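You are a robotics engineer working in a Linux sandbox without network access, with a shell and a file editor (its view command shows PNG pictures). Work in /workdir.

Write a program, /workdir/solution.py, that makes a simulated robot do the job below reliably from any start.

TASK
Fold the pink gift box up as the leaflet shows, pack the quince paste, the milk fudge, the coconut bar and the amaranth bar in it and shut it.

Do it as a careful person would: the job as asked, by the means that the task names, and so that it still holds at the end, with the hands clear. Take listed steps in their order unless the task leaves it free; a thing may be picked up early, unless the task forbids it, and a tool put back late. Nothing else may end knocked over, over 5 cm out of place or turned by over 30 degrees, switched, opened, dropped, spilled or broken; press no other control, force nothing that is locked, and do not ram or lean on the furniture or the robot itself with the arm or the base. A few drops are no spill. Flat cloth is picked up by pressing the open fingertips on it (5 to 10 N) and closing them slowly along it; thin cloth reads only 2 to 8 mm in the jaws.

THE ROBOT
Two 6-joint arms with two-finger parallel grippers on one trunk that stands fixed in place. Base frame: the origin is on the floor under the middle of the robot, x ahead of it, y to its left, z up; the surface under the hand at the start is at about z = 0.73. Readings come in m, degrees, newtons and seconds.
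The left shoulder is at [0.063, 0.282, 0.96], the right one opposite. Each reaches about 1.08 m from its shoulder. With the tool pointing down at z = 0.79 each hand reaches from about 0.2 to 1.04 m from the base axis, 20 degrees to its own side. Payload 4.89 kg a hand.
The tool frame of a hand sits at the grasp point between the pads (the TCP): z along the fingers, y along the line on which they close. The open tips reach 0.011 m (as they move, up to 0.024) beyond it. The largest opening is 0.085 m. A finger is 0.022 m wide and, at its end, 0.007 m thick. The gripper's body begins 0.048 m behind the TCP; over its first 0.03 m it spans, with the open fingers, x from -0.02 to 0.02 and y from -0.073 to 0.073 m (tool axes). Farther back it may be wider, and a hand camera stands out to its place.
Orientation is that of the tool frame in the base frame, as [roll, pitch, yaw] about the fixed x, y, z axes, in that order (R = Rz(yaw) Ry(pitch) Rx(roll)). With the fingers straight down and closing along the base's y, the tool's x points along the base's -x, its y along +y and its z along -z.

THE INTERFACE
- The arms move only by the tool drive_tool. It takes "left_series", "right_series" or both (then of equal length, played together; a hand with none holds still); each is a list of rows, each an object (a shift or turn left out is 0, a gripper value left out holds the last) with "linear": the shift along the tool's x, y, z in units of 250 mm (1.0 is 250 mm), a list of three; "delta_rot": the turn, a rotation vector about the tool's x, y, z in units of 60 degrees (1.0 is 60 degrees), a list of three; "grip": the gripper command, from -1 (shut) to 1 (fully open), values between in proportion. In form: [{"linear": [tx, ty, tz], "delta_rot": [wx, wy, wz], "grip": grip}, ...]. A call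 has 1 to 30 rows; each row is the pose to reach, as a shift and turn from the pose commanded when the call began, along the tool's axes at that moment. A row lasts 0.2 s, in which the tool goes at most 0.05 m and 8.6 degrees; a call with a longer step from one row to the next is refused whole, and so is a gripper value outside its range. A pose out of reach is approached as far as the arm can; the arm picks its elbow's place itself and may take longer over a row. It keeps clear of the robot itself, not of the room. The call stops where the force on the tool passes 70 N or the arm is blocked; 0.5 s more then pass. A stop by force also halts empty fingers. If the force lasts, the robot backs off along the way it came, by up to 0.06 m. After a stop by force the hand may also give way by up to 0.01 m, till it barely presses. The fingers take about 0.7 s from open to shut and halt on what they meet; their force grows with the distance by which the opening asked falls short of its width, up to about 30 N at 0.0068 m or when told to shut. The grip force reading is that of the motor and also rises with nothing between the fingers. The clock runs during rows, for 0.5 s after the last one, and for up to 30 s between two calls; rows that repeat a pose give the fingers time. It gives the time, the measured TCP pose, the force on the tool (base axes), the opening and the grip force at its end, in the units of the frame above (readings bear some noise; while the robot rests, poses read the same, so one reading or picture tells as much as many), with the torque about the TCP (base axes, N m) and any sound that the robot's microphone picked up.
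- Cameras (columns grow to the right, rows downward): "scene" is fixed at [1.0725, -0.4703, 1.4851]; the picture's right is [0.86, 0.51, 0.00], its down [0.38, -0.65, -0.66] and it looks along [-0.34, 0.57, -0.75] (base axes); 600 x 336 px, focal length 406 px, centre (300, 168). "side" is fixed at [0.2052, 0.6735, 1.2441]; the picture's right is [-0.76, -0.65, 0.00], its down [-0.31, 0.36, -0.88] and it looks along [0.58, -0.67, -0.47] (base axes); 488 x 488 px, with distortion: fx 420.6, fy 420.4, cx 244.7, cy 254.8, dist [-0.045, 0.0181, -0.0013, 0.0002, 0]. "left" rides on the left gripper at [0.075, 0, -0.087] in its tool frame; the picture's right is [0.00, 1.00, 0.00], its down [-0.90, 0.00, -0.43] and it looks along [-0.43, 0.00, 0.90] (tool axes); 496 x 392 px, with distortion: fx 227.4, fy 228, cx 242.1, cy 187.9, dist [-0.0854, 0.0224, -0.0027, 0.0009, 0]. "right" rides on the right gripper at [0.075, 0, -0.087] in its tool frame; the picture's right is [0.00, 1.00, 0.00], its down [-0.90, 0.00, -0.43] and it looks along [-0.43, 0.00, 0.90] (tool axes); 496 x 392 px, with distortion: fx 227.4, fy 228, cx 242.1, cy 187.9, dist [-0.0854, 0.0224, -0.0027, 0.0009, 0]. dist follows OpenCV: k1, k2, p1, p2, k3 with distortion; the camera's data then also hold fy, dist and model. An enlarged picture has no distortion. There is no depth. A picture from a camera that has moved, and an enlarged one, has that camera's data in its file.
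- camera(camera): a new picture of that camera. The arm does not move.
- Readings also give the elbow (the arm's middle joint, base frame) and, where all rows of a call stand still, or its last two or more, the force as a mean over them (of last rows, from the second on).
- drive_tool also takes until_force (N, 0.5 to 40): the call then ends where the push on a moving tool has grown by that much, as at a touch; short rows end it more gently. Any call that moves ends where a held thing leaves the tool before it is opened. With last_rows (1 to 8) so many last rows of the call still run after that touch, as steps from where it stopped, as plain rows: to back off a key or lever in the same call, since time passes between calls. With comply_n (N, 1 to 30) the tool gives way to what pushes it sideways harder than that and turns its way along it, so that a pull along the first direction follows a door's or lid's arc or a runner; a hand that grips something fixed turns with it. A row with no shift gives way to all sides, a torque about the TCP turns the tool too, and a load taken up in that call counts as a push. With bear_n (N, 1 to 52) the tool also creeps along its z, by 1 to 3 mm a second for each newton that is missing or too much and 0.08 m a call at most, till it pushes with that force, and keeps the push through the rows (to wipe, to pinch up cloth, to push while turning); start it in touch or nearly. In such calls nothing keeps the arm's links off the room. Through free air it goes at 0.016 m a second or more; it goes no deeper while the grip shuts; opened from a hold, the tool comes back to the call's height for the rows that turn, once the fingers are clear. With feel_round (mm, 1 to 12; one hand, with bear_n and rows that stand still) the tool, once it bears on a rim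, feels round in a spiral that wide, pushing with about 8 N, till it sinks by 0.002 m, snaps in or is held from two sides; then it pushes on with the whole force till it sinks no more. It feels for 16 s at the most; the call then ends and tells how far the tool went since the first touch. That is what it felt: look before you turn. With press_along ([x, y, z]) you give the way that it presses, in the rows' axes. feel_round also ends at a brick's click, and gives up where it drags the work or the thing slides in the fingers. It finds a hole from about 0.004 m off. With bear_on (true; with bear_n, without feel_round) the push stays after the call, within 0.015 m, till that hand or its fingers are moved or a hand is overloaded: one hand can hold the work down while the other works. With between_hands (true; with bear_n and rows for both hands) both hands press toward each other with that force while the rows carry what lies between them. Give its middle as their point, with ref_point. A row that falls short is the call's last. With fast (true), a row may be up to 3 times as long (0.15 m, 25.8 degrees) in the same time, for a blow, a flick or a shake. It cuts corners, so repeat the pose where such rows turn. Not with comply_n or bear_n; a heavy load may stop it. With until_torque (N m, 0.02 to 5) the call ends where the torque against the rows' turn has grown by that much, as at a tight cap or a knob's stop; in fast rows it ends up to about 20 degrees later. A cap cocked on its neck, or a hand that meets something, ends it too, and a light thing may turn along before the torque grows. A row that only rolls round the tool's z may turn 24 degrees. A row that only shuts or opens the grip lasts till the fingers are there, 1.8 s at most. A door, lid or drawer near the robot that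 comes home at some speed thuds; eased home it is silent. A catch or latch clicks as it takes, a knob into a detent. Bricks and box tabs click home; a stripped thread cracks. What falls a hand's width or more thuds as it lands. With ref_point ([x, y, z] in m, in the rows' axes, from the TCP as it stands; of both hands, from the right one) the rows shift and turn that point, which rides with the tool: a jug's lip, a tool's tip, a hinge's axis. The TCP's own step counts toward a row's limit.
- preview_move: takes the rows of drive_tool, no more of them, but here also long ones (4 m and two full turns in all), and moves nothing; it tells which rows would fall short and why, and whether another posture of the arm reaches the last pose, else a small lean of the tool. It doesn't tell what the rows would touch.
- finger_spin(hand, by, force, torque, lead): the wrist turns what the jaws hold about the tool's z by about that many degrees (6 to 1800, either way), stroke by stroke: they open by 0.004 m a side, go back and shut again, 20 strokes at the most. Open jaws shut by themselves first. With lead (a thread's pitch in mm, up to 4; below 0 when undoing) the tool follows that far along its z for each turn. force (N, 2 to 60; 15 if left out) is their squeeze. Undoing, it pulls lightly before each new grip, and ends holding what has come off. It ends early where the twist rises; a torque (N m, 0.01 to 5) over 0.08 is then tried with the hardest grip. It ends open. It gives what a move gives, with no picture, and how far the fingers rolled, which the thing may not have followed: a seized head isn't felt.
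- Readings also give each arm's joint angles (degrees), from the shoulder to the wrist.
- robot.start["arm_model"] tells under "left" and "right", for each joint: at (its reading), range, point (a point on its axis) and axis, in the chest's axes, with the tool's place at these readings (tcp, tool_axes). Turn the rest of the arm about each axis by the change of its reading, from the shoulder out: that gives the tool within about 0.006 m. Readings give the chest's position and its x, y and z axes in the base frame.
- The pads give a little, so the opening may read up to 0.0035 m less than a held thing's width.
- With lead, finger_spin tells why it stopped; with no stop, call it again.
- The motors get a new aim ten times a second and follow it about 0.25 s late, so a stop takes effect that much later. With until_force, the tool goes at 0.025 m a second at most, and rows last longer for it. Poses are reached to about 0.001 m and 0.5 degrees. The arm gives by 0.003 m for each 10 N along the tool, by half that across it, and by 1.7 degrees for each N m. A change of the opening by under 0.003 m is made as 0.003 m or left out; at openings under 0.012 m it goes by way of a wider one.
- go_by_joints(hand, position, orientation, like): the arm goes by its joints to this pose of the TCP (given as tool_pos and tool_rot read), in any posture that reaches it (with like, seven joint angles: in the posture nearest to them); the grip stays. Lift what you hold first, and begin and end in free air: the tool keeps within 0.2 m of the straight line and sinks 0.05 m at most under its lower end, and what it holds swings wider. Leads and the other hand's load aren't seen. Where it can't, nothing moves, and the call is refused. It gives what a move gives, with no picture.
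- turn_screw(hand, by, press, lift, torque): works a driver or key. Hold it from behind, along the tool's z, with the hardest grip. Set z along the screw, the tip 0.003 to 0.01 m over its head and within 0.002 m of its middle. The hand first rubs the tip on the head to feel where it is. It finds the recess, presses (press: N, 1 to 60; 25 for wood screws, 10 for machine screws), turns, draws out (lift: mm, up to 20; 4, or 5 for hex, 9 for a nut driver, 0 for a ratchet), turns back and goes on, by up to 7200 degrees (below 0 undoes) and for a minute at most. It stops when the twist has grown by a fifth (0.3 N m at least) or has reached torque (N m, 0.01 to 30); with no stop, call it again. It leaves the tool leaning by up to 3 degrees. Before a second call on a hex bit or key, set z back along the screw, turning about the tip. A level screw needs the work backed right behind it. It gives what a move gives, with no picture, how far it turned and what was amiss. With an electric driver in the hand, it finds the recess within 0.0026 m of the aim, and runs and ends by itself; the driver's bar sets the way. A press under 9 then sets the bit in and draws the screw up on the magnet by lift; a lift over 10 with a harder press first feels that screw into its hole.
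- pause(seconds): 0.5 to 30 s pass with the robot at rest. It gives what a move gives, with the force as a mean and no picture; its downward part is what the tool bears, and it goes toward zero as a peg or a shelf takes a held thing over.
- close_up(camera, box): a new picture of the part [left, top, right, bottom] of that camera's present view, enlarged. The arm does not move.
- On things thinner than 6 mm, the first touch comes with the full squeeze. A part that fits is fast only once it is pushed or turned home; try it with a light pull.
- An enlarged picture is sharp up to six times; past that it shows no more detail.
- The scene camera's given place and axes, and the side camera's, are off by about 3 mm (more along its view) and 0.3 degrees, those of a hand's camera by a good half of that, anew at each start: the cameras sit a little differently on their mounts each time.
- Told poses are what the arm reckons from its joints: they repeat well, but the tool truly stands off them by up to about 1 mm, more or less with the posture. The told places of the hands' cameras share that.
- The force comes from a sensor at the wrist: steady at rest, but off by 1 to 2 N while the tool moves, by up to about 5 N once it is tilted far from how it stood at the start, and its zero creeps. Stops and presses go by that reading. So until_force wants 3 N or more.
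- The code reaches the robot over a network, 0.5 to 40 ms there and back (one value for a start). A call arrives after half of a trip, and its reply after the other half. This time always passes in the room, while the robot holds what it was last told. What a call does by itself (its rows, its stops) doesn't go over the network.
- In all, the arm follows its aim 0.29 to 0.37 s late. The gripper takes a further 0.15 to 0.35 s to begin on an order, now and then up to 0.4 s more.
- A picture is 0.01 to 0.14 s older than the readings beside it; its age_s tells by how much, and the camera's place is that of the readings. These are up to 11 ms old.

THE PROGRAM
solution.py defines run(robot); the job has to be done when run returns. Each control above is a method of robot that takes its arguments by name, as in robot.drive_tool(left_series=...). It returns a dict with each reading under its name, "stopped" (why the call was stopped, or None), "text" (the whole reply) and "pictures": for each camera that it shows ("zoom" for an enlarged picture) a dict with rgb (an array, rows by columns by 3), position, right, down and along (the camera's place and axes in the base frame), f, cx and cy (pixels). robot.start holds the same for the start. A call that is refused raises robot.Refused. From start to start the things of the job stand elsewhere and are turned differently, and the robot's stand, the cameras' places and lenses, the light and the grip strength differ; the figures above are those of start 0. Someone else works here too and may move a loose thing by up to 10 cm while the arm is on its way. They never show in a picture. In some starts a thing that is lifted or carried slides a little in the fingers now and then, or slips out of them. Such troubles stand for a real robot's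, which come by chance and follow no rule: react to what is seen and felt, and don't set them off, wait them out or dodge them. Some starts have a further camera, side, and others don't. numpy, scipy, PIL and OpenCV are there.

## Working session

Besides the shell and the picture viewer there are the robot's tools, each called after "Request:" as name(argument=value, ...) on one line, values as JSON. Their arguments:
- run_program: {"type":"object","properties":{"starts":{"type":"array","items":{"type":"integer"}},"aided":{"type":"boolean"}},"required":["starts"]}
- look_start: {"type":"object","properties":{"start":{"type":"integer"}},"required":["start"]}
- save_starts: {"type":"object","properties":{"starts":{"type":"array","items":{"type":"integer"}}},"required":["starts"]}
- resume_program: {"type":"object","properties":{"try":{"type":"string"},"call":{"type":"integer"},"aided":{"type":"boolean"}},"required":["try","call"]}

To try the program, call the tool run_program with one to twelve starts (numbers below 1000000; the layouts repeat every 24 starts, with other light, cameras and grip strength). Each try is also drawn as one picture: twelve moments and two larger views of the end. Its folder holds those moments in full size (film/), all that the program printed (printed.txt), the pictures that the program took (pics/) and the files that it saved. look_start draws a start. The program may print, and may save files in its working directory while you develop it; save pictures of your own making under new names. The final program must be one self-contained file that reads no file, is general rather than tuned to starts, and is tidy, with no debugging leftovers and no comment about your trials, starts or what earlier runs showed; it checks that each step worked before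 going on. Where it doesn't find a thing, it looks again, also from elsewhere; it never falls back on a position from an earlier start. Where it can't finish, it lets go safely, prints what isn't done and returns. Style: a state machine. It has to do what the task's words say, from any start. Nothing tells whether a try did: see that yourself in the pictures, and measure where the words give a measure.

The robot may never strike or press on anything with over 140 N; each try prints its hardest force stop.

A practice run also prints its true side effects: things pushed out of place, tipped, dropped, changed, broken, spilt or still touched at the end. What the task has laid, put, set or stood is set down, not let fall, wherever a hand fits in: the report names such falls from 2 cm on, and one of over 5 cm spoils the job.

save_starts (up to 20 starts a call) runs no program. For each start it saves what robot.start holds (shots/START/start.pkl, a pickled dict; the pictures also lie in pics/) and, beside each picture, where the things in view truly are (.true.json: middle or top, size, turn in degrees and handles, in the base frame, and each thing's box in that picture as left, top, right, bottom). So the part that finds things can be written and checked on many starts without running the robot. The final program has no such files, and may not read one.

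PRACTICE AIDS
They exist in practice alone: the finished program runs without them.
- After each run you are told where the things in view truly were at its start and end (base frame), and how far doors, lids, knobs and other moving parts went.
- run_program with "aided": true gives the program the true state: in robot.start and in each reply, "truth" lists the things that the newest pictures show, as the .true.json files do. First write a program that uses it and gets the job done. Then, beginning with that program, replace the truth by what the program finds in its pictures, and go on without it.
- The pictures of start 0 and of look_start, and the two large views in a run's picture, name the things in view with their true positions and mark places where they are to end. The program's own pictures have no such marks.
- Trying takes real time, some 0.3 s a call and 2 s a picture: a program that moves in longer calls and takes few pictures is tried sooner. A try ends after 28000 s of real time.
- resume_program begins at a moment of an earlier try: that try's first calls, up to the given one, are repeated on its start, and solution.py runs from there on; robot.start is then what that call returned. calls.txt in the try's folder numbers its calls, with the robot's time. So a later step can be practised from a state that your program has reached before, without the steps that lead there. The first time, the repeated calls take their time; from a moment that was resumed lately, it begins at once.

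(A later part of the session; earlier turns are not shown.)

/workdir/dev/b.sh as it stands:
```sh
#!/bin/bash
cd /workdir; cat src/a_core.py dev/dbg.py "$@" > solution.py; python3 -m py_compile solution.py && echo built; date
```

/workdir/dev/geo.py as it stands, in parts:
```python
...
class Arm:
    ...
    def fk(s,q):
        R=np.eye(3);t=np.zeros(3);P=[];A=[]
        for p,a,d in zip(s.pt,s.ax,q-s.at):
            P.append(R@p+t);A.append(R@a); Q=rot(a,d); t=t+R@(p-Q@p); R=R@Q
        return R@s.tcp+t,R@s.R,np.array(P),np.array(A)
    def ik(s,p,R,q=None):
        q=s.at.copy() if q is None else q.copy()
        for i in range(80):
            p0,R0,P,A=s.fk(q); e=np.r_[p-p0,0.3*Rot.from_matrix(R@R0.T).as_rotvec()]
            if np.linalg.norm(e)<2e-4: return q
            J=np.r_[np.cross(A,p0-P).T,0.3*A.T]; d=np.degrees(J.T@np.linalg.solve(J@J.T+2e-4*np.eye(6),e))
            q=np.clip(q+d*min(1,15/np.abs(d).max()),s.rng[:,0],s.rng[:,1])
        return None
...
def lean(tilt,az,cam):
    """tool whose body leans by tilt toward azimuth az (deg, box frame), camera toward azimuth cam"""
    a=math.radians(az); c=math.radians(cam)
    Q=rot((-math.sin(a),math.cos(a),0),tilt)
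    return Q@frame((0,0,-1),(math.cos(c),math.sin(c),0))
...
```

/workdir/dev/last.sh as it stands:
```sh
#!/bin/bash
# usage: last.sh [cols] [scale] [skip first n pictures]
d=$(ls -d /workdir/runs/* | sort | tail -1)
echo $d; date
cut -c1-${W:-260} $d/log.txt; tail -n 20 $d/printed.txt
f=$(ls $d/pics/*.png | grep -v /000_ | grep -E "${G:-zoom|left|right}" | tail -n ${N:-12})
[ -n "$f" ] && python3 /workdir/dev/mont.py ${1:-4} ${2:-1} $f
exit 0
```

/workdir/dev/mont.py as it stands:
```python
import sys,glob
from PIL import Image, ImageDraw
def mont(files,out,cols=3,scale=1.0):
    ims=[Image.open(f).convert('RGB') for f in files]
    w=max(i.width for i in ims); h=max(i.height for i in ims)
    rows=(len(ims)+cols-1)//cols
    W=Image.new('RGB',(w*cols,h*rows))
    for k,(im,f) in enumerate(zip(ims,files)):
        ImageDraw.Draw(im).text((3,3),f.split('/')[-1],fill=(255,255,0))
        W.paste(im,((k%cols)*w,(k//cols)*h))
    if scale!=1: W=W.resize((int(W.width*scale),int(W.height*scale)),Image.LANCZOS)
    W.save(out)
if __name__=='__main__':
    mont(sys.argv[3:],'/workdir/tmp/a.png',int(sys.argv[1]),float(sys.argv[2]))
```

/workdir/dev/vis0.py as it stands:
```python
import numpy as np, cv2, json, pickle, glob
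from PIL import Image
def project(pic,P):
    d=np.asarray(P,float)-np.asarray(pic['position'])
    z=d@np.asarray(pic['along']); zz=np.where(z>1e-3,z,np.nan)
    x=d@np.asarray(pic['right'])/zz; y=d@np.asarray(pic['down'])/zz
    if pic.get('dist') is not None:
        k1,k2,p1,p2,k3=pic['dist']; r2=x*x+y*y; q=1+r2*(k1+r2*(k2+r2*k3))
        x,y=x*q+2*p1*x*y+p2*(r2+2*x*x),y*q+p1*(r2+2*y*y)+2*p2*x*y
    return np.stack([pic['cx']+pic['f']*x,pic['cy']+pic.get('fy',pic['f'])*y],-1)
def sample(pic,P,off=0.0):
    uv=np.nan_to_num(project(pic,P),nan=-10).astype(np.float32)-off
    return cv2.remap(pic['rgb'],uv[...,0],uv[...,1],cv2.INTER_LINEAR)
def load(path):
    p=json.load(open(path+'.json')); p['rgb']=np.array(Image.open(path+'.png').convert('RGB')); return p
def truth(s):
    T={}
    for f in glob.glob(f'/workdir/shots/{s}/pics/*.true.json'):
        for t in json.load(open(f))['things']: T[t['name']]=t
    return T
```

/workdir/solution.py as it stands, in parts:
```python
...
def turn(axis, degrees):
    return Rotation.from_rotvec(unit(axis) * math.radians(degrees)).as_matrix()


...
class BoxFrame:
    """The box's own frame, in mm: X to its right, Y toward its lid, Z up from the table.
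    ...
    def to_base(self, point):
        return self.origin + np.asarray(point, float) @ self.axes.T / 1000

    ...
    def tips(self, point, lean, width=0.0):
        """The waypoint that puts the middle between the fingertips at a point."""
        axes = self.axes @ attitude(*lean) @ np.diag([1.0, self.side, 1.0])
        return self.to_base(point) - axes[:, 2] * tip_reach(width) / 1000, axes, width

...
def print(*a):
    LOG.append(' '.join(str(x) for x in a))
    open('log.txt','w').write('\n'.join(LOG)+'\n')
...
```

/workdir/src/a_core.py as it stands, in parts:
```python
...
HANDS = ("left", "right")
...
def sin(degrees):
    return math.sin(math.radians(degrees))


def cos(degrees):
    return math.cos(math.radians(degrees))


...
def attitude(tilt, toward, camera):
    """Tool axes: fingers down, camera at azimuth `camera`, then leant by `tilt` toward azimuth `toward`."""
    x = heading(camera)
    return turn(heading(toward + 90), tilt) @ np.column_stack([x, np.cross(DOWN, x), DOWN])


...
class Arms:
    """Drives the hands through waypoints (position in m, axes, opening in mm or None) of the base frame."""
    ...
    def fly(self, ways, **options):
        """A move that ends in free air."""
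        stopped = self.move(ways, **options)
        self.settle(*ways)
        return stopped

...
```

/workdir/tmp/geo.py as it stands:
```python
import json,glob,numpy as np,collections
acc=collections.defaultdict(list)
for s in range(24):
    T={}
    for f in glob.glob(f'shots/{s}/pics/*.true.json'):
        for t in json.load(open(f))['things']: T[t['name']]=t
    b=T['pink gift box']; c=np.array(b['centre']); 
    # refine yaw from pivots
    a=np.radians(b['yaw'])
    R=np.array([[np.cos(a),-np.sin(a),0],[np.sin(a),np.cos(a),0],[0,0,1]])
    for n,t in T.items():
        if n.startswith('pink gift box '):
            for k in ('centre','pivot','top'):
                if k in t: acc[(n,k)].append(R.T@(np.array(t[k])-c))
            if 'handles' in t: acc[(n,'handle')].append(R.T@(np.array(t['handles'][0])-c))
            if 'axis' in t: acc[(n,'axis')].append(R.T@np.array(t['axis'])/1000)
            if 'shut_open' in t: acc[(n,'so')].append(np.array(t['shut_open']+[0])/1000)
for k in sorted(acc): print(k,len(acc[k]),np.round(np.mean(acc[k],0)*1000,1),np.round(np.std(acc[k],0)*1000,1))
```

```bash
cd /workdir; N=9 W=330 G=zoom dev/last.sh 3 0.9
```

```text
/workdir/runs/038_start7
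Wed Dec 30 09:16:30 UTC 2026
[318.2] backed | l t=[14.7 66.  31.6] e=[0. 0. 0.] F=[-1.2 -0.9  0.5] box 660,-29,1,-90 bw=89.8 tf=0.3 rbe=89.5 rlw=82.2 lbe=89.5 rwt=91.6 riw=88.8 row=89.5 llw=83.9 
[322.1] flap | l t=[-15.2  65.7  31.7] e=[-0.5 -0.3  0.1] F=[ 1.2 -0.8  0.8] | r t=[-20.8  40.1 157.3] e=[0. 0. 0.] F=[-3.9 -1.9 -1.1] w=1.9/16.8 box 660,-26,1,-90 bw=89.7 tf=93.8 l=-0.3 rlw=82.1 rbe=89.5 rwt=91.6 riw=88.8 lbe=89.5 row=89.5 llw=83.8 stopped in row 17 (right hand): the arm was blocked; the commanded pose is now t
    peek box 660,-26,1,-90 bw=89.7 tf=93.7 l=-0.4 rlw=82.1 rbe=89.5 rwt=91.5 riw=88.7 lbe=89.5 row=89.5 llw=83.8
[326.6] flap | l t=[-15.1  65.8  31.6] e=[-0.4 -0.2  0. ] F=[ 1.2 -0.8  0.5] | r t=[-20.6  40.2 157.6] e=[0.1 0.1 0.3] F=[-3.7 -1.9 -1. ] w=1.9/17.0 box 660,-26,1,-90 bw=89.7 tf=93.7 l=-0.4 rlw=82.1 rbe=89.5 rwt=91.5 riw=88.7 lbe=89.5 row=89.5 llw=83.8  stops so far: 1
    peek box 660,-24,1,-90 bw=89.8 l=2.3 tf=54.1 rbe=89.5 rlw=82.1 rwt=91.5 riw=88.7 row=89.5 lbe=89.5 llw=83.8
    peek box 660,-24,1,-90 bw=89.8 tf=58.7 l=-2.7 rbe=89.5 rlw=82.1 rwt=91.5 riw=88.7 row=89.5 lbe=89.5 llw=83.8
[334.3] (3, 68, 15) | l t=[15.2 65.6 31.5] e=[ 0.5 -0.4 -0.1] F=[-1.1 -1.6  0.5] | r t=[ -0.8  39.6 176.6] e=[-0.8 -0.7  0.5] F=[0.4 0.6 0.7] w=38.1/0.1 box 660,-24,1,-90 tf=65 bw=89.8 l=4.4 rbe=89.5 rlw=82.1 rwt=91.5 riw=88.7 row=89.5 lbe=89.5 llw=83.8  stops so far: 2
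[335.6] (15, 74, 18) | l t=[15.2 65.6 31.5] e=[ 0.5 -0.4 -0.1] F=[-1.2 -1.3  0.4] | r t=[ -0.2  14.5 163. ] e=[-0.2 -0.9 -0.4] F=[-0.8  1.   0.3] w=38.1/0.1 box 660,-24,1,-90 tf=71.8 bw=91.1 l=15.1 rbe=89.5 rlw=82.1 rwt=91.5 riw=88.7 row=89.5 lbe=89.5 llw=83.8  stops so far: 2
[337.1] (30, 82, 22) | l t=[15.2 65.6 31.6] e=[ 0.5 -0.4  0. ] F=[-1.  -1.6  0.5] | r t=[ -0.   -8.8 141.3] e=[-0.1 -0.4  0.6] F=[0.7 0.3 1.5] w=38.1/0.1 box 660,-24,1,-90 tf=81.2 bw=91.5 l=28.9 rbe=89.5 rlw=82.1 rwt=91.5 riw=88.7 row=89.5 lbe=89.5 llw=83.8  stops so far: 2
    peek box 660,-24,1,-90 tf=81.3 bw=91.5 l=28.9 rbe=89.5 rlw=82.1 rwt=91.5 riw=88.7 row=89.5 lbe=89.5 llw=83.8
[338.6] (45, 92, 26) | l t=[15.2 65.6 31.5] e=[ 0.5 -0.4 -0.1] F=[-0.9 -1.5  0.4] | r t=[ -0.7 -24.8 115.2] e=[-0.7 -0.9  0.4] F=[1.1 0.3 1.2] w=38.1/0.2 box 660,-24,1,-90 tf=88.9 bw=91.5 l=43.9 rbe=89.5 rlw=87.2 rwt=91.5 riw=88.7 llw=87.2 row=89.5 fw=90.1  stops so far: 2
[339.9] (55, 104, 28) | l t=[15.2 65.8 31.7] e=[ 0.5 -0.2  0.1] F=[-0.9 -0.7  0.3] | r t=[ -0.5 -27.5  96. ] e=[-0.5 -0.7  0.8] F=[-0.4 -0.7  1.9] w=38.4/0.7 box 661,-24,1,-90 tf=98.1 bw=91.5 l=53.7 rbe=89.5 fw=90.1 rlw=87.5 llw=87.5 rwt=91.5 riw=88.7 row=89.5  stops so far: 2
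    peek box 661,-24,1,-90 tf=98.1 bw=91.5 l=53.7 rbe=89.5 fw=90.1 rlw=87.5 llw=87.5 rwt=91.5 riw=88.7 row=89.5
[341.1] (61, 112, 28) | l t=[15.1 65.8 31.7] e=[ 0.4 -0.2  0.1] F=[-1.3 -0.7  0.4] | r t=[ -0.7 -26.5  84.7] e=[-0.7 -0.7  0.7] F=[ 0.2 -0.7  1.4] w=38.4/0.5 box 662,-24,1,-90 tf=105.7 bw=91.5 l=59.3 fw=90.1 rbe=89.5 rlw=87.5 llw=87.6 rwt=91.5 riw=88.7 row=89.5  stops so far: 2
    peek box 662,-24,1,-90 tf=105.7 bw=91.5 l=59.3 fw=90.1 rbe=89.5 rlw=87.5 llw=87.6 rwt=91.5 riw=88.7 row=89.5
[342.0] (65, 110, 28) | l t=[15.1 65.8 31.7] e=[ 0.4 -0.2  0.1] F=[-0.9 -0.4  0.7] | r t=[ -0.7 -28.3  78.1] e=[-0.7 -0.3  0.7] F=[-0.7 -0.9  1. ] w=38.1/0.3 box 662,-24,1,-90 tf=104.6 bw=91.5 l=63.3 fw=90.1 rbe=89.5 rlw=87.6 llw=87.6 rwt=91.5 riw=88.7 lwt=90.3  stops so far: 2
[342.9] (69, 106, 28) | l t=[15.1 65.8 31.7] e=[ 0.4 -0.2  0.1] F=[-1.2 -0.3  0.4] | r t=[ -0.5 -31.4  70.8] e=[-0.6 -0.6  0. ] F=[0.3 0.1 2.4] w=38.4/0.4 box 662,-24,1,-90 tf=103 bw=91.5 l=67.5 fw=89.3 rbe=89.5 rlw=87.6 rwt=91.5 llw=87.6 riw=88.7 lwt=90.3  stops so far: 2
    peek box 662,-24,1,-90 tf=103 bw=91.5 l=67.5 fw=89.3 rbe=89.5 rlw=87.6 rwt=91.5 llw=87.6 riw=88.7 lwt=90.3
    peek box 661,-24,1,-90 l=90.8 tf=88.7 fw=89.1 rwt=91.5 rlw=87.7 lwt=90.3 riw=88.7 llw=87.8 row=89.5 bw=91.3
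[353.2] shut | r t=[ -0.4 -38.9  56.2] e=[-0.4 -0.6 -1.3] F=[ 1.4 -0.3  1.3] w=38.1/0.1 box 661,-24,1,-90 l=90.8 tf=88.7 fw=89.1 rwt=91.5 rlw=87.7 lwt=90.3 riw=88.7 llw=87.8 row=89.5 bw=91.3  stops so far: 2
    peek box 661,-24,1,-90 l=90.8 rwt=91.5 fw=89.1 tf=88.7 lwt=90.3 rlw=87.7 llw=87.8 riw=88.7 row=89.5 bw=91.3
```

View /workdir/tmp/a.png

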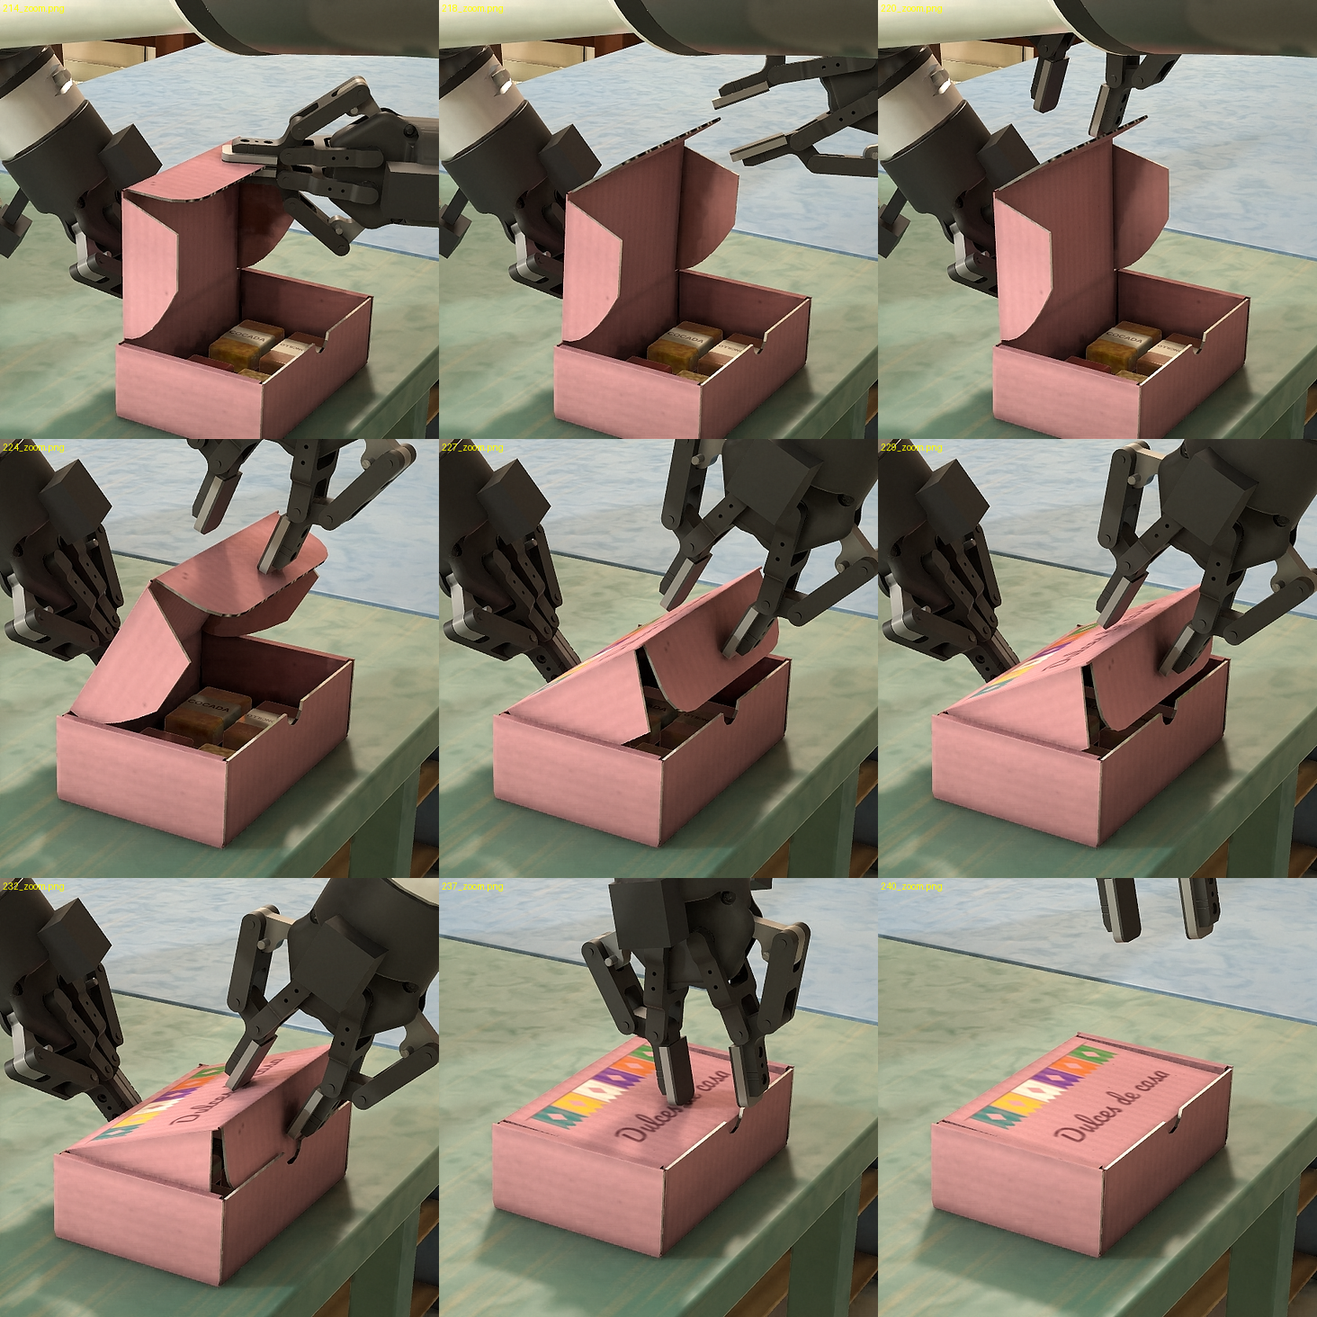

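```bash
cd /workdir; grep -n "blocked" runs/038_start7/log.txt | sed 's/.*stopped in/stopped in/'; python3 - <<'E'
import sys; sys.path.insert(0,'dev')
import geo, numpy as np, pickle
from vis0 import truth
for h in ('left','right'): print(h, geo.ARM[h].rng.tolist())
print(sorted({round(truth(s)['pink gift box']['centre'][2],4) for s in range(24) if 'pink gift box' in truth(s)}))
for z in (1.05,1.1,1.15,1.2,1.25,1.3):
  print(z,[ (x,None if (q:=geo.ARM['right'].ik(np.array([x,-0.2,z]),geo.lean(0,0,180))) is None else q.round().tolist()) for x in (0.6,0.68,0.76)])
# flap pose
import importlib.util
spec=importlib.util.spec_from_file_location('sol','/workdir/solution.py'); S=importlib.util.module_from_spec(spec); spec.loader.exec_module(S)
b=S.BoxFrame((0.659,-0.029,0.73),-90,-1)
p,R,_=b.tips((-22,54.5,172),(30,180,180),2); c=b.to_base((0,54.5,157.7)); q=None
for t in range(0,111,10):
    Q=S.turn(b.axes[:,0]*b.side,t); q=geo.ARM['right'].ik(c+Q@(p-c),Q@R,q); print(t,q, geo.ARM['right'].fk(q)[2][[2,3,4]].round(3).tolist())
for s in range(24):
    st=pickle.load(open(f'shots/{s}/start.pkl','rb')); print(s,st['left_tool_pos'],st['right_tool_pos'],st['left_tool_rot'],st['right_tool_rot'],st['chest position'],list(st['pictures']))
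E
```

```text
stopped in row 17 (right hand): the arm was blocked; the commanded pose is now the measured one the right forearm leant on something, up to 51 N stops so far: 1
left [[-170.0, 170.0], [-95.0, 112.0], [2.0, 164.0], [-66.0, 273.0], [-170.0, 170.0], [-175.0, 175.0]]
right [[-170.0, 170.0], [-95.0, 112.0], [2.0, 164.0], [-66.0, 273.0], [-170.0, 170.0], [-175.0, 175.0]]
[0.731]
1.05 [(0.6, [9.0, 12.0, 91.0, 102.0, 90.0, 9.0]), (0.68, [8.0, 22.0, 78.0, 99.0, 90.0, 8.0]), (0.76, [7.0, 33.0, 61.0, 94.0, 90.0, 7.0])]
1.1 [(0.6, [9.0, 10.0, 85.0, 95.0, 90.0, 9.0]), (0.68, [8.0, 21.0, 71.0, 92.0, 90.0, 8.0]), (0.76, [7.0, 33.0, 54.0, 86.0, 90.0, 7.0])]
1.15 [(0.6, [9.0, 10.0, 78.0, 88.0, 90.0, 9.0]), (0.68, [8.0, 21.0, 64.0, 85.0, 90.0, 8.0]), (0.76, [7.0, 34.0, 44.0, 78.0, 90.0, 7.0])]
1.2 [(0.6, [9.0, 11.0, 69.0, 80.0, 90.0, 9.0]), (0.68, [8.0, 22.0, 54.0, 77.0, 90.0, 8.0]), (0.76, [7.0, 37.0, 31.0, 69.0, 90.0, 7.0])]
1.25 [(0.6, [9.0, 13.0, 60.0, 73.0, 90.0, 9.0]), (0.68, [8.0, 25.0, 43.0, 68.0, 90.0, 8.0]), (0.76, None)]
1.3 [(0.6, [9.0, 16.0, 48.0, 64.0, 90.0, 9.0]), (0.68, [8.0, 31.0, 26.0, 56.0, 90.0, 8.0]), (0.76, None)]
0 [  8.7  34.1  84.6 123.7  60.4 -79.9] [[0.294, -0.377, 1.312], [0.634, -0.325, 1.124], [0.615, -0.199, 1.124]]
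10 [  9.3  31.3  93.  139.3  62.  -79.6] [[0.276, -0.378, 1.323], [0.596, -0.325, 1.103], [0.576, -0.2, 1.103]]
20 [ 10.   29.9 100.3 155.1  63.8 -79.6] [[0.267, -0.377, 1.328], [0.562, -0.325, 1.076], [0.54, -0.2, 1.076]]
30 [ 10.6  30.2 106.4 171.1  65.7 -79.9] [[0.269, -0.374, 1.327], [0.534, -0.324, 1.043], [0.51, -0.199, 1.043]]
40 [ 11.3  32.2 111.  187.4  67.6 -80.6] [[0.281, -0.369, 1.32], [0.511, -0.323, 1.006], [0.486, -0.198, 1.006]]
50 [ 12.   35.9 114.1 203.5  69.4 -81.8] [[0.302, -0.362, 1.304], [0.494, -0.321, 0.965], [0.468, -0.197, 0.965]]
60 [ 12.6  41.1 115.3 219.1  71.1 -83.4] [[0.331, -0.352, 1.28], [0.484, -0.318, 0.921], [0.457, -0.194, 0.921]]
70 [ 13.1  47.2 114.5 233.6  72.4 -85.3] [[0.362, -0.343, 1.249], [0.482, -0.315, 0.876], [0.453, -0.191, 0.876]]
80 [ 13.4  53.8 111.9 246.6  73.2 -87.6] [[0.392, -0.334, 1.211], [0.487, -0.311, 0.832], [0.457, -0.188, 0.831]]
90 [ 13.5  60.3 107.4 257.7  73.5 -90. ] [[0.417, -0.327, 1.171], [0.498, -0.308, 0.788], [0.469, -0.184, 0.788]]
100 [ 13.4  66.4 101.5 267.   73.2 -92.4] [[0.437, -0.323, 1.13], [0.517, -0.304, 0.747], [0.488, -0.181, 0.746]]Traceback (most recent call last):
  File "<stdin>", line 14, in <module>
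  File "/workdir/dev/geo.py", line 111, in fk
    for p,a,d in zip(s.pt,s.ax,q-s.at):
                               ~^~~~~
TypeError: unsupported operand type(s) for -: 'NoneType' and 'float'
```

```bash
cd /workdir; cat > dev/s1.py <<'E'
def run(robot):
    a=Arms(robot)
    a.fly({h:[(np.array([0.66,y,1.2]),attitude(0,0,180),85)] for h,y in (('left',0.2),('right',-0.2))})
    for h in HANDS: robot.camera(camera=h)
    for h in HANDS: robot.close_up(camera=h,box=[110,50,390,271])
E
dev/b.sh dev/s1.py
```

```text
built
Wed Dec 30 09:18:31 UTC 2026
```

Request:
run_program(starts=[24,25,26,27,28,29])

```text
start 24: the program ran to its end; ended at 2 s after 5 calls; force stops 0; side effects: none; picture: runs/039_start24/film.png
truly, at the start (base frame, m): pink gift box middle [0.776, 0.06, 0.731], turned -116.0 degrees; quince paste middle [0.706, 0.416, 0.739], turned 152.0 degrees; pink gift box inside top [0.78, 0.058, 0.732], turned -116.0 degrees; milk fudge middle [0.698, -0.152, 0.739], turned 58.0 degrees; coconut bar middle [0.772, -0.17, 0.739], turned -116.0 degrees; amaranth bar middle [0.952, 0.301, 0.739], turned -13.0 degrees; brass wing nut middle [0.84, 0.497, 0.83], turned -90.0 degrees; pink gift box left front ear middle [0.752, 0.19, 0.731], turned to -0.0 degrees (shut 90.0, open 0.0); mill bridge middle [0.84, 0.561, 0.819], turned -90.0 degrees; pink gift box right inner wall middle [0.703, -0.091, 0.731], turned to -0.0 degrees (shut 90.0, open 0.0); pink gift box right front ear middle [0.659, -0.002, 0.731], turned to -0.0 degrees (shut 90.0, open 0.0); pink gift box right wall top middle [0.715, -0.066, 0.731], turned to -0.0 degrees (shut 90.0, open 0.0); pink gift box right outer wall middle [0.727, -0.041, 0.731],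 turned to 0.0 degrees (shut 90.0, open 0.0); brass wing nut middle [0.84, 0.625, 0.83], turned -90.0 degrees; pink gift box left inner wall middle [0.849, 0.212, 0.731], turned to 0.0 degrees (shut 90.0, open 0.0); pink gift box front wall middle [0.705, 0.095, 0.731], turned to 0.0 degrees (shut 90.0, open 0.0)
truly, at the end (base frame, m): pink gift box middle [0.776, 0.06, 0.731], turned -116.0 degrees; quince paste middle [0.706, 0.416, 0.739], turned 152.0 degrees; pink gift box inside top [0.78, 0.058, 0.732], turned -116.0 degrees; milk fudge middle [0.698, -0.152, 0.739], turned 58.0 degrees; coconut bar middle [0.772, -0.17, 0.739], turned -116.0 degrees; amaranth bar middle [0.952, 0.301, 0.739], turned -13.0 degrees
truly, parts that move: pink gift box left front ear turns from 90 (shut) to 0 (open) degrees: -0 at the start, -0 to -0 on the way, -0 at the end; pink gift box right inner wall turns from 90 (shut) to 0 (open) degrees: -0 at the start, -0 to -0 on the way, -0 at the end; pink gift box right front ear turns from 90 (shut) to 0 (open) degrees: -0 at the start, -0 to -0 on the way, -0 at the end; pink gift box right wall top turns from 90 (shut) to 0 (open) degrees: -0 at the start, -0 to -0 on the way, -0 at the end; pink gift box right outer wall turns from 90 (shut) to 0 (open) degrees: 0 at the start, 0 to 0 on the way, 0 at the end; pink gift box left inner wall turns from 90 (shut) to 0 (open) degrees: 0 at the start, 0 to 0 on the way, 0 at the end; pink gift box front wall turns from 90 (shut) to 0 (open) degrees: 0 at the start, 0 to 0 on the way, 0 at the end

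start 25: the program ran to its end; ended at 2 s after 5 calls; force stops 0; side effects: none; picture: runs/039_start25/film.png
truly, at the start (base frame, m): pink gift box middle [0.737, 0.099, 0.731], turned -124.0 degrees; quince paste middle [0.712, 0.44, 0.739], turned 75.0 degrees; pink gift box inside top [0.74, 0.097, 0.732], turned -124.0 degrees; milk fudge middle [0.975, -0.126, 0.739], turned -92.0 degrees; coconut bar middle [0.758, -0.179, 0.739], turned -55.0 degrees; amaranth bar middle [0.991, 0.227, 0.739], turned 178.0 degrees; brass wing nut middle [0.84, 0.497, 0.83], turned -90.0 degrees; pink gift box right inner wall middle [0.642, -0.04, 0.731], turned to 0.0 degrees (shut 90.0, open 0.0); pink gift box right wall top middle [0.658, -0.017, 0.731], turned to 0.0 degrees (shut 90.0, open 0.0); pink gift box right outer wall middle [0.674, 0.006, 0.731], turned to -0.0 degrees (shut 90.0, open 0.0); pink gift box right front ear middle [0.612, 0.054, 0.731], turned to -0.0 degrees (shut 90.0, open 0.0); mill bridge middle [0.84, 0.561, 0.819], turned -90.0 degrees; pink gift box right back ear middle [0.741, -0.033, 0.731], turned to 0.0 degrees (shut 90.0, open 0.0); pink gift box left front ear middle [0.732, 0.231, 0.731], turned to -0.0 degrees (shut 90.0, open 0.0); brass wing nut middle [0.84, 0.625, 0.83], turned -90.0 degrees; pink gift box right lid wing middle [0.814, -0.071, 0.731], turned to 0.0 degrees (shut 90.0, open 0.0)
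truly, at the end (base frame, m): pink gift box middle [0.737, 0.099, 0.731], turned -124.0 degrees; quince paste middle [0.712, 0.44, 0.739], turned 75.0 degrees; pink gift box inside top [0.74, 0.097, 0.732], turned -124.0 degrees; milk fudge middle [0.975, -0.126, 0.739], turned -92.0 degrees; coconut bar middle [0.758, -0.179, 0.739], turned -55.0 degrees; amaranth bar middle [0.991, 0.227, 0.739], turned 178.0 degrees
truly, parts that move: pink gift box right inner wall turns from 90 (shut) to 0 (open) degrees: 0 at the start, 0 to 0 on the way, 0 at the end; pink gift box right wall top turns from 90 (shut) to 0 (open) degrees: 0 at the start, 0 to 0 on the way, 0 at the end; pink gift box right outer wall turns from 90 (shut) to 0 (open) degrees: -0 at the start, -0 to -0 on the way, -0 at the end; pink gift box right front ear turns from 90 (shut) to 0 (open) degrees: -0 at the start, -0 to -0 on the way, -0 at the end; pink gift box right back ear turns from 90 (shut) to 0 (open) degrees: 0 at the start, 0 to 0 on the way, 0 at the end; pink gift box left front ear turns from 90 (shut) to 0 (open) degrees: -0 at the start, -0 to -0 on the way, -0 at the end; pink gift box right lid wing turns from 90 (shut) to 0 (open) degrees: 0 at the start, 0 to 0 on the way, 0 at the end

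start 26: the program ran to its end; ended at 3 s after 5 calls; force stops 0; side effects: none; picture: runs/039_start26/film.png
truly, at the start (base frame, m): pink gift box middle [0.726, 0.099, 0.731], turned -85.0 degrees; quince paste middle [0.64, 0.437, 0.739], turned -162.0 degrees; pink gift box inside top [0.73, 0.1, 0.732], turned -85.0 degrees; milk fudge middle [0.842, -0.101, 0.739], turned 135.0 degrees; coconut bar middle [0.682, -0.167, 0.739], turned -63.0 degrees; amaranth bar middle [0.825, 0.292, 0.739], turned -125.0 degrees; brass wing nut middle [0.79, 0.497, 0.83], turned -90.0 degrees; mill bridge middle [0.79, 0.561, 0.819], turned -90.0 degrees; brass wing nut middle [0.79, 0.625, 0.83], turned -90.0 degrees; pink gift box left inner wall middle [0.713, 0.267, 0.731], turned to 0.0 degrees (shut 90.0, open 0.0); new grinding disc middle [0.87, 0.421, 0.742], turned -90.0 degrees; pink gift box left wall top middle [0.715, 0.239, 0.731], turned to 0.0 degrees (shut 90.0, open 0.0); pink gift box left front ear middle [0.64, 0.199, 0.731], turned to -0.0 degrees (shut 90.0, open 0.0); pink gift box left outer wall middle [0.717, 0.211, 0.731], turned to -0.0 degrees (shut 90.0, open 0.0); pink gift box right inner wall middle [0.739, -0.068, 0.731], turned to 0.0 degrees (shut 90.0, open 0.0); pink gift box left back ear middle [0.795, 0.212, 0.731], turned to 0.0 degrees (shut 90.0, open 0.0)
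truly, at the end (base frame, m): pink gift box middle [0.726, 0.099, 0.731], turned -85.0 degrees; quince paste middle [0.64, 0.437, 0.739], turned -162.0 degrees; pink gift box inside top [0.73, 0.1, 0.732], turned -85.0 degrees; milk fudge middle [0.842, -0.101, 0.739], turned 135.0 degrees; coconut bar middle [0.682, -0.167, 0.739], turned -63.0 degrees; amaranth bar middle [0.825, 0.292, 0.739], turned -125.0 degrees
truly, parts that move: pink gift box left inner wall turns from 90 (shut) to 0 (open) degrees: 0 at the start, 0 to 0 on the way, 0 at the end; pink gift box left wall top turns from 90 (shut) to 0 (open) degrees: 0 at the start, 0 to 0 on the way, 0 at the end; pink gift box left front ear turns from 90 (shut) to 0 (open) degrees: -0 at the start, -0 to -0 on the way, -0 at the end; pink gift box left outer wall turns from 90 (shut) to 0 (open) degrees: -0 at the start, -0 to -0 on the way, -0 at the end; pink gift box right inner wall turns from 90 (shut) to 0 (open) degrees: 0 at the start, 0 to 0 on the way, 0 at the end; pink gift box left back ear turns from 90 (shut) to 0 (open) degrees: 0 at the start, 0 to 0 on the way, 0 at the end

start 27: the program ran to its end; ended at 2 s after 5 calls; force stops 0; side effects: none; picture: runs/039_start27/film.png
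truly, at the start (base frame, m): pink gift box middle [0.699, -0.019, 0.731], turned -123.0 degrees; quince paste middle [0.63, 0.257, 0.739], turned -114.0 degrees; pink gift box inside top [0.702, -0.021, 0.732], turned -123.0 degrees; milk fudge middle [0.847, -0.208, 0.741], turned 121.0 degrees; coconut bar middle [0.697, -0.297, 0.739], turned -145.0 degrees; amaranth bar middle [0.713, 0.277, 0.739], turned -76.0 degrees; pink gift box left front ear middle [0.692, 0.113, 0.731], turned to -0.0 degrees (shut 90.0, open 0.0); pink gift box front wall middle [0.633, 0.024, 0.731], turned to 0.0 degrees (shut 90.0, open 0.0); brass wing nut middle [0.74, 0.397, 0.83], turned -90.0 degrees; pink gift box right inner wall middle [0.607, -0.16, 0.731], turned to -0.0 degrees (shut 90.0, open 0.0); pink gift box left outer wall middle [0.76, 0.075, 0.731], turned to -0.0 degrees (shut 90.0, open 0.0); pink gift box left wall top middle [0.776, 0.098, 0.731], turned to -0.0 degrees (shut 90.0, open 0.0); pink gift box right wall top middle [0.623, -0.137, 0.731], turned to -0.0 degrees (shut 90.0, open 0.0); pink gift box left inner wall middle [0.791, 0.122, 0.731], turned to -0.0 degrees (shut 90.0, open 0.0); pink gift box right front ear middle [0.576, -0.066, 0.731], turned to 0.0 degrees (shut 90.0, open 0.0); pink gift box right outer wall middle [0.638, -0.113, 0.731], turned to 0.0 degrees (shut 90.0, open 0.0)
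truly, at the end (base frame, m): pink gift box middle [0.699, -0.019, 0.731], turned -123.0 degrees; quince paste middle [0.63, 0.257, 0.739], turned -114.0 degrees; pink gift box inside top [0.702, -0.021, 0.732], turned -123.0 degrees; milk fudge middle [0.847, -0.208, 0.741], turned 121.0 degrees; coconut bar middle [0.697, -0.297, 0.739], turned -145.0 degrees; amaranth bar middle [0.713, 0.277, 0.739], turned -76.0 degrees; brass wing nut middle [0.74, 0.397, 0.83], turned -90.0 degrees
truly, parts that move: pink gift box left front ear turns from 90 (shut) to 0 (open) degrees: -0 at the start, -0 to -0 on the way, -0 at the end; pink gift box front wall turns from 90 (shut) to 0 (open) degrees: 0 at the start, 0 to 0 on the way, 0 at the end; pink gift box right inner wall turns from 90 (shut) to 0 (open) degrees: -0 at the start, -0 to -0 on the way, -0 at the end; pink gift box left outer wall turns from 90 (shut) to 0 (open) degrees: -0 at the start, -0 to -0 on the way, -0 at the end; pink gift box left wall top turns from 90 (shut) to 0 (open) degrees: -0 at the start, -0 to -0 on the way, -0 at the end; pink gift box right wall top turns from 90 (shut) to 0 (open) degrees: -0 at the start, -0 to -0 on the way, -0 at the end; pink gift box left inner wall turns from 90 (shut) to 0 (open) degrees: -0 at the start, -0 to -0 on the way, -0 at the end; pink gift box right front ear turns from 90 (shut) to 0 (open) degrees: 0 at the start, 0 to 0 on the way, 0 at the end

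start 28: the program ran to its end; ended at 2 s after 5 calls; force stops 0; side effects: none; picture: runs/039_start28/film.png
truly, at the start (base frame, m): pink gift box middle [0.788, 0.139, 0.731], turned -97.0 degrees; quince paste middle [0.665, 0.399, 0.739], turned -25.0 degrees; pink gift box inside top [0.792, 0.139, 0.732], turned -97.0 degrees; milk fudge middle [0.954, -0.118, 0.739], turned -83.0 degrees; coconut bar middle [0.779, -0.192, 0.739], turned 164.0 degrees; amaranth bar middle [0.951, 0.309, 0.739], turned 177.0 degrees; pink gift box left front ear middle [0.724, 0.255, 0.731], turned to -0.0 degrees (shut 90.0, open 0.0); pink gift box left inner wall middle [0.809, 0.306, 0.731], turned to 0.0 degrees (shut 90.0, open 0.0); pink gift box left wall top middle [0.805, 0.279, 0.731], turned to 0.0 degrees (shut 90.0, open 0.0); pink gift box front wall middle [0.709, 0.149, 0.731], turned to 0.0 degrees (shut 90.0, open 0.0); brass wing nut middle [0.84, 0.497, 0.83], turned -90.0 degrees; pink gift box left outer wall middle [0.802, 0.251, 0.731], turned to -0.0 degrees (shut 90.0, open 0.0); pink gift box right inner wall middle [0.767, -0.027, 0.731], turned to 0.0 degrees (shut 90.0, open 0.0); mill bridge middle [0.84, 0.561, 0.819], turned -90.0 degrees; pink gift box right wall top middle [0.77, 0.0, 0.731], turned to 0.0 degrees (shut 90.0, open 0.0); pink gift box left back ear middle [0.878, 0.236, 0.731], turned to 0.0 degrees (shut 90.0, open 0.0)
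truly, at the end (base frame, m): pink gift box middle [0.788, 0.139, 0.731], turned -97.0 degrees; quince paste middle [0.665, 0.399, 0.739], turned -25.0 degrees; pink gift box inside top [0.792, 0.139, 0.732], turned -97.0 degrees; milk fudge middle [0.954, -0.118, 0.739], turned -83.0 degrees; coconut bar middle [0.779, -0.192, 0.739], turned 164.0 degrees; amaranth bar middle [0.951, 0.309, 0.739], turned 177.0 degrees
truly, parts that move: pink gift box left front ear turns from 90 (shut) to 0 (open) degrees: -0 at the start, -0 to -0 on the way, -0 at the end; pink gift box left inner wall turns from 90 (shut) to 0 (open) degrees: 0 at the start, 0 to 0 on the way, 0 at the end; pink gift box left wall top turns from 90 (shut) to 0 (open) degrees: 0 at the start, 0 to 0 on the way, 0 at the end; pink gift box front wall turns from 90 (shut) to 0 (open) degrees: 0 at the start, 0 to 0 on the way, 0 at the end; pink gift box left outer wall turns from 90 (shut) to 0 (open) degrees: -0 at the start, -0 to -0 on the way, -0 at the end; pink gift box right inner wall turns from 90 (shut) to 0 (open) degrees: 0 at the start, 0 to 0 on the way, 0 at the end; pink gift box right wall top turns from 90 (shut) to 0 (open) degrees: 0 at the start, 0 to 0 on the way, 0 at the end; pink gift box left back ear turns from 90 (shut) to 0 (open) degrees: 0 at the start, 0 to 0 on the way, 0 at the end

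start 29: the program ran to its end; ended at 2 s after 5 calls; force stops 0; side effects: none; picture: runs/039_start29/film.png
truly, at the start (base frame, m): pink gift box middle [0.775, -0.019, 0.731], turned -19.0 degrees; quince paste middle [0.715, 0.254, 0.739], turned -161.0 degrees; pink gift box inside top [0.777, -0.015, 0.732], turned -19.0 degrees; milk fudge middle [0.873, -0.306, 0.739], turned -121.0 degrees; coconut bar middle [0.775, -0.295, 0.739], turned -9.0 degrees; amaranth bar middle [0.665, 0.177, 0.739], turned -53.0 degrees; brass wing nut middle [0.84, 0.347, 0.83], turned -90.0 degrees; pink gift box left lid wing middle [0.736, 0.164, 0.731], turned to 0.0 degrees (shut 90.0, open 0.0); pink gift box left back ear middle [0.7, 0.09, 0.731], turned to 0.0 degrees (shut 90.0, open 0.0); pink gift box left inner wall middle [0.616, 0.037, 0.731], turned to -0.0 degrees (shut 90.0, open 0.0); pink gift box left front ear middle [0.649, -0.057, 0.731], turned to -0.0 degrees (shut 90.0, open 0.0); pink gift box left wall top middle [0.643, 0.027, 0.731], turned to -0.0 degrees (shut 90.0, open 0.0); mill bridge middle [0.84, 0.411, 0.819], turned -90.0 degrees; pink gift box left outer wall middle [0.669, 0.018, 0.731], turned to -0.0 degrees (shut 90.0, open 0.0); pink gift box lid middle [0.827, 0.131, 0.731], turned to -0.0 degrees (shut 90.0, open 0.0); pink gift box tuck flap middle [0.852, 0.202, 0.731], turned to -0.0 degrees (shut 90.0, open 0.0)
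truly, at the end (base frame, m): pink gift box middle [0.775, -0.019, 0.731], turned -19.0 degrees; quince paste middle [0.715, 0.254, 0.739], turned -161.0 degrees; pink gift box inside top [0.777, -0.015, 0.732], turned -19.0 degrees; milk fudge middle [0.873, -0.306, 0.739], turned -121.0 degrees; coconut bar middle [0.775, -0.295, 0.739], turned -9.0 degrees; amaranth bar middle [0.665, 0.177, 0.739], turned -53.0 degrees; brass wing nut middle [0.84, 0.347, 0.83], turned -90.0 degrees
truly, parts that move: pink gift box left lid wing turns from 90 (shut) to 0 (open) degrees: 0 at the start, 0 to 0 on the way, 0 at the end; pink gift box left back ear turns from 90 (shut) to 0 (open) degrees: 0 at the start, 0 to 0 on the way, 0 at the end; pink gift box left inner wall turns from 90 (shut) to 0 (open) degrees: -0 at the start, -0 to -0 on the way, -0 at the end; pink gift box left front ear turns from 90 (shut) to 0 (open) degrees: -0 at the start, -0 to -0 on the way, -0 at the end; pink gift box left wall top turns from 90 (shut) to 0 (open) degrees: -0 at the start, -0 to -0 on the way, -0 at the end; pink gift box left outer wall turns from 90 (shut) to 0 (open) degrees: -0 at the start, -0 to -0 on the way, -0 at the end; pink gift box lid turns from 90 (shut) to 0 (open) degrees: -0 at the start, -0 to -0 on the way, -0 at the end; pink gift box tuck flap turns from 90 (shut) to 0 (open) degrees: -0 at the start, -0 to -0 on the way, -0 at the end
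```

```bash
cd /workdir; ls runs | tail -7; ls runs/$(ls runs | tail -1)/pics
```

```text
038_start7
039_start24
039_start25
039_start26
039_start27
039_start28
039_start29
000_left.json
000_left.png
000_right.json
000_right.png
000_scene.json
000_scene.png
000_side.json
000_side.png
002_left.json
002_left.png
003_right.json
003_right.png
004_zoom.json
004_zoom.png
005_zoom.json
005_zoom.png
```

```bash
cd /workdir; python3 dev/mont.py 4 0.95 $(for s in 24 25 26 27 28 29; do echo runs/039_start$s/pics/002_left.png runs/039_start$s/pics/003_right.png; done); cat runs/039_start24/pics/004_zoom.json; cat runs/039_start24/pics/002_left.json; python3 -c "
from PIL import Image; print(Image.open('runs/039_start24/pics/004_zoom.png').size)"
```

```text
{"position": [0.5845, 0.1996, 1.2877], "right": [0.002, 1.0, 0.0012], "down": [0.9039, -0.0024, 0.4277], "along": [0.4277, 0.0003, -0.9039], "f": 380.5, "cx": 234.0, "cy": 241.9, "age_s": 0.048}{"position": [0.5845, 0.1995, 1.2876], "right": [0.002, 1.0, 0.0018], "down": [0.9039, -0.0026, 0.4279], "along": [0.4279, 0.0008, -0.9039], "f": 227.4, "cx": 242.1, "cy": 187.9, "fy": 228.0, "dist": [-0.0854, 0.0224, -0.0027, 0.0009, 0], "model": "radial", "age_s": 0.024}(496, 388)
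```

View /workdir/tmp/a.png

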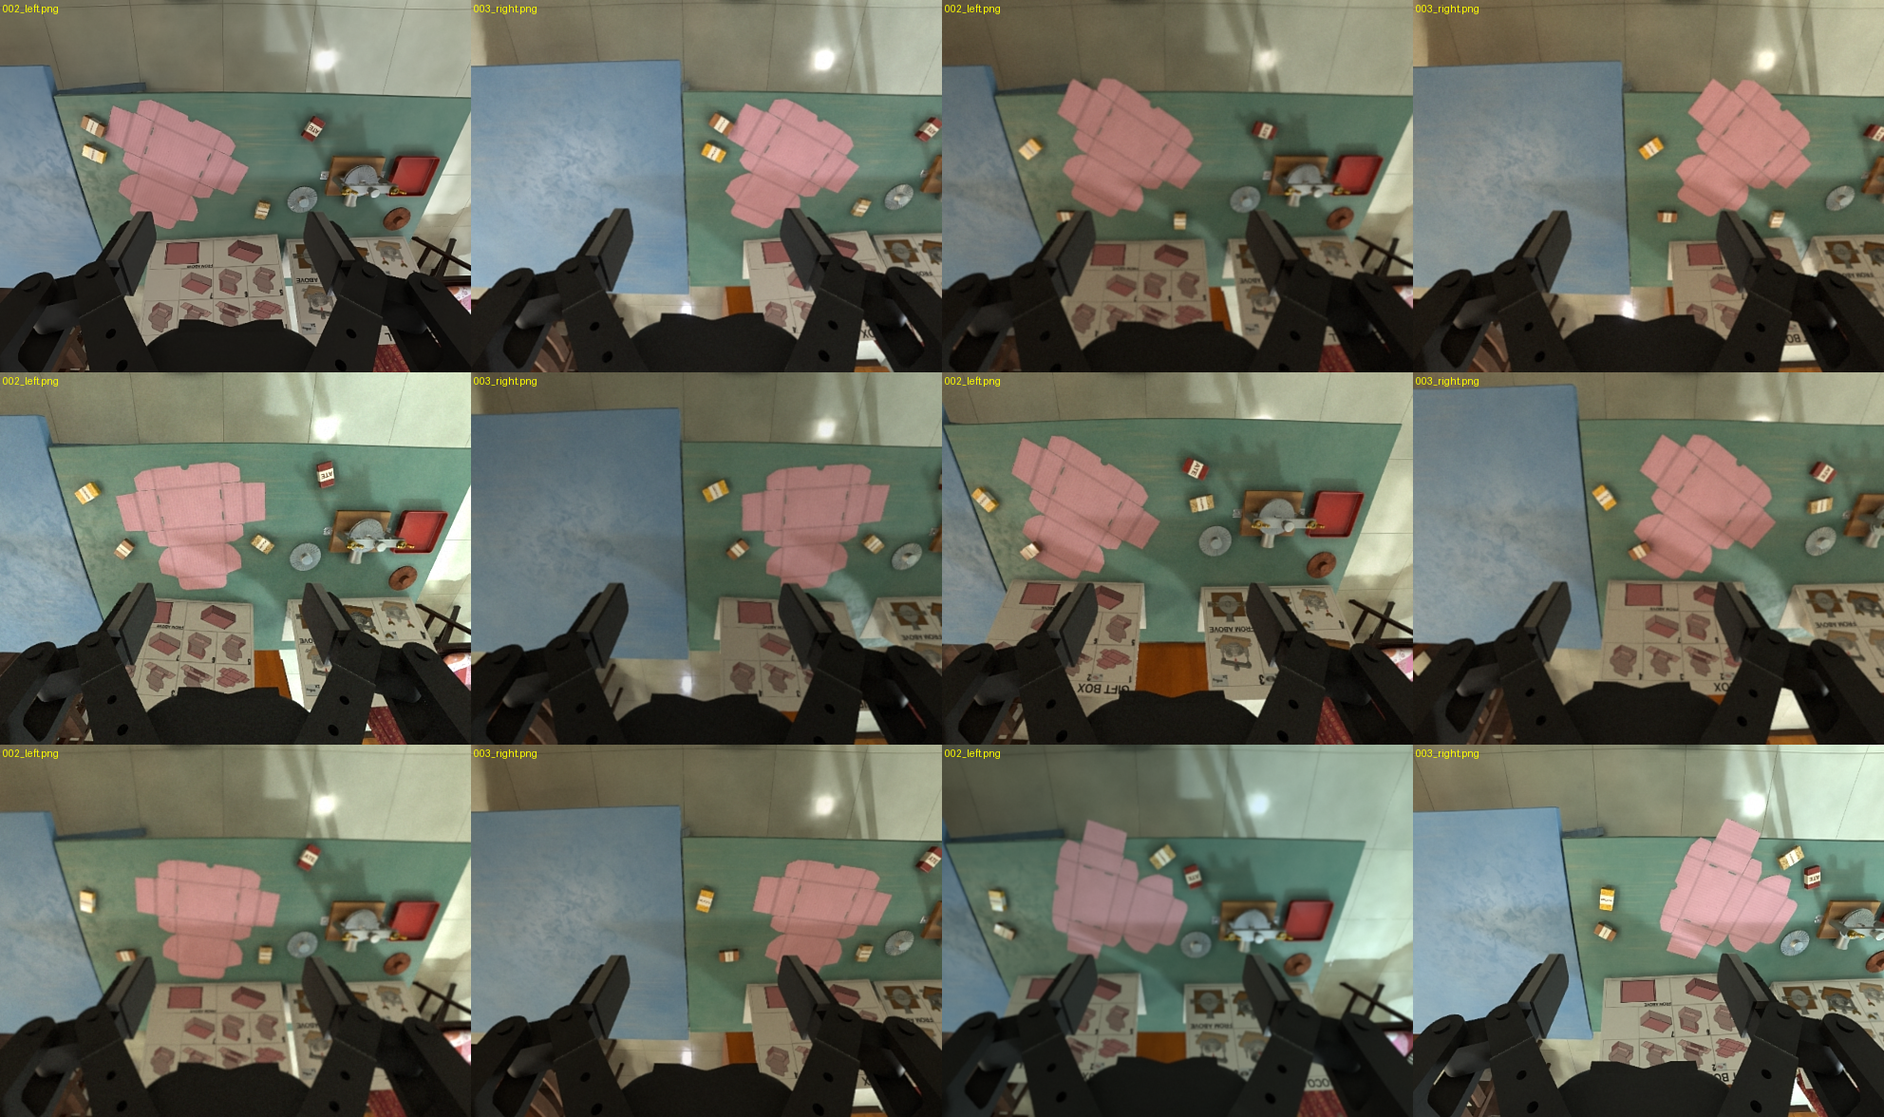

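```bash
cd /workdir; cat > /tmp/o.py <<'E'
import sys; sys.path.insert(0,'dev')
from vis0 import *
rows=[]
for s in range(24,30):
    T=truth(s%24); row=[]
    for n in ('quince paste','milk fudge','coconut bar','amaranth bar'):
        c=np.array(T[n]['centre']); 
        for f in (('002_left','004_zoom') if c[1]>0 else ('003_right','005_zoom')):
            p=load(f'runs/039_start{s}/pics/{f}')
            g=np.arange(-55,55,0.6)/1000; X,Y=np.meshgrid(g,g,indexing='ij'); a=np.radians(T[n]['yaw'])
            P=np.stack([c[0]+Y*np.cos(a)+X*np.sin(a),c[1]+Y*np.sin(a)-X*np.cos(a),0*X+c[2]+0.0085],-1)
            row.append(sample(p,P,0.5)[20:-20])
    rows.append(np.hstack(row))
Image.fromarray(np.vstack(rows)).save('tmp/a.png')
print(T['quince paste'],T['pink gift box'])
E
python3 /tmp/o.py
```

```text
{'name': 'quince paste', 'centre': [0.715, 0.254, 0.739], 'size': [0.058, 0.034, 0.017], 'yaw': -161.0, 'tilt': 0, 'foot_top_z': [0.73, 0.747], 'box': [261, 178, 285, 209]} {'name': 'pink gift box', 'centre': [0.775, -0.019, 0.731], 'size': [0.171, 0.107, 0.002], 'yaw': -19.0, 'tilt': 0, 'foot_top_z': [0.73, 0.732], 'box': [117, 175, 177, 244]}
```

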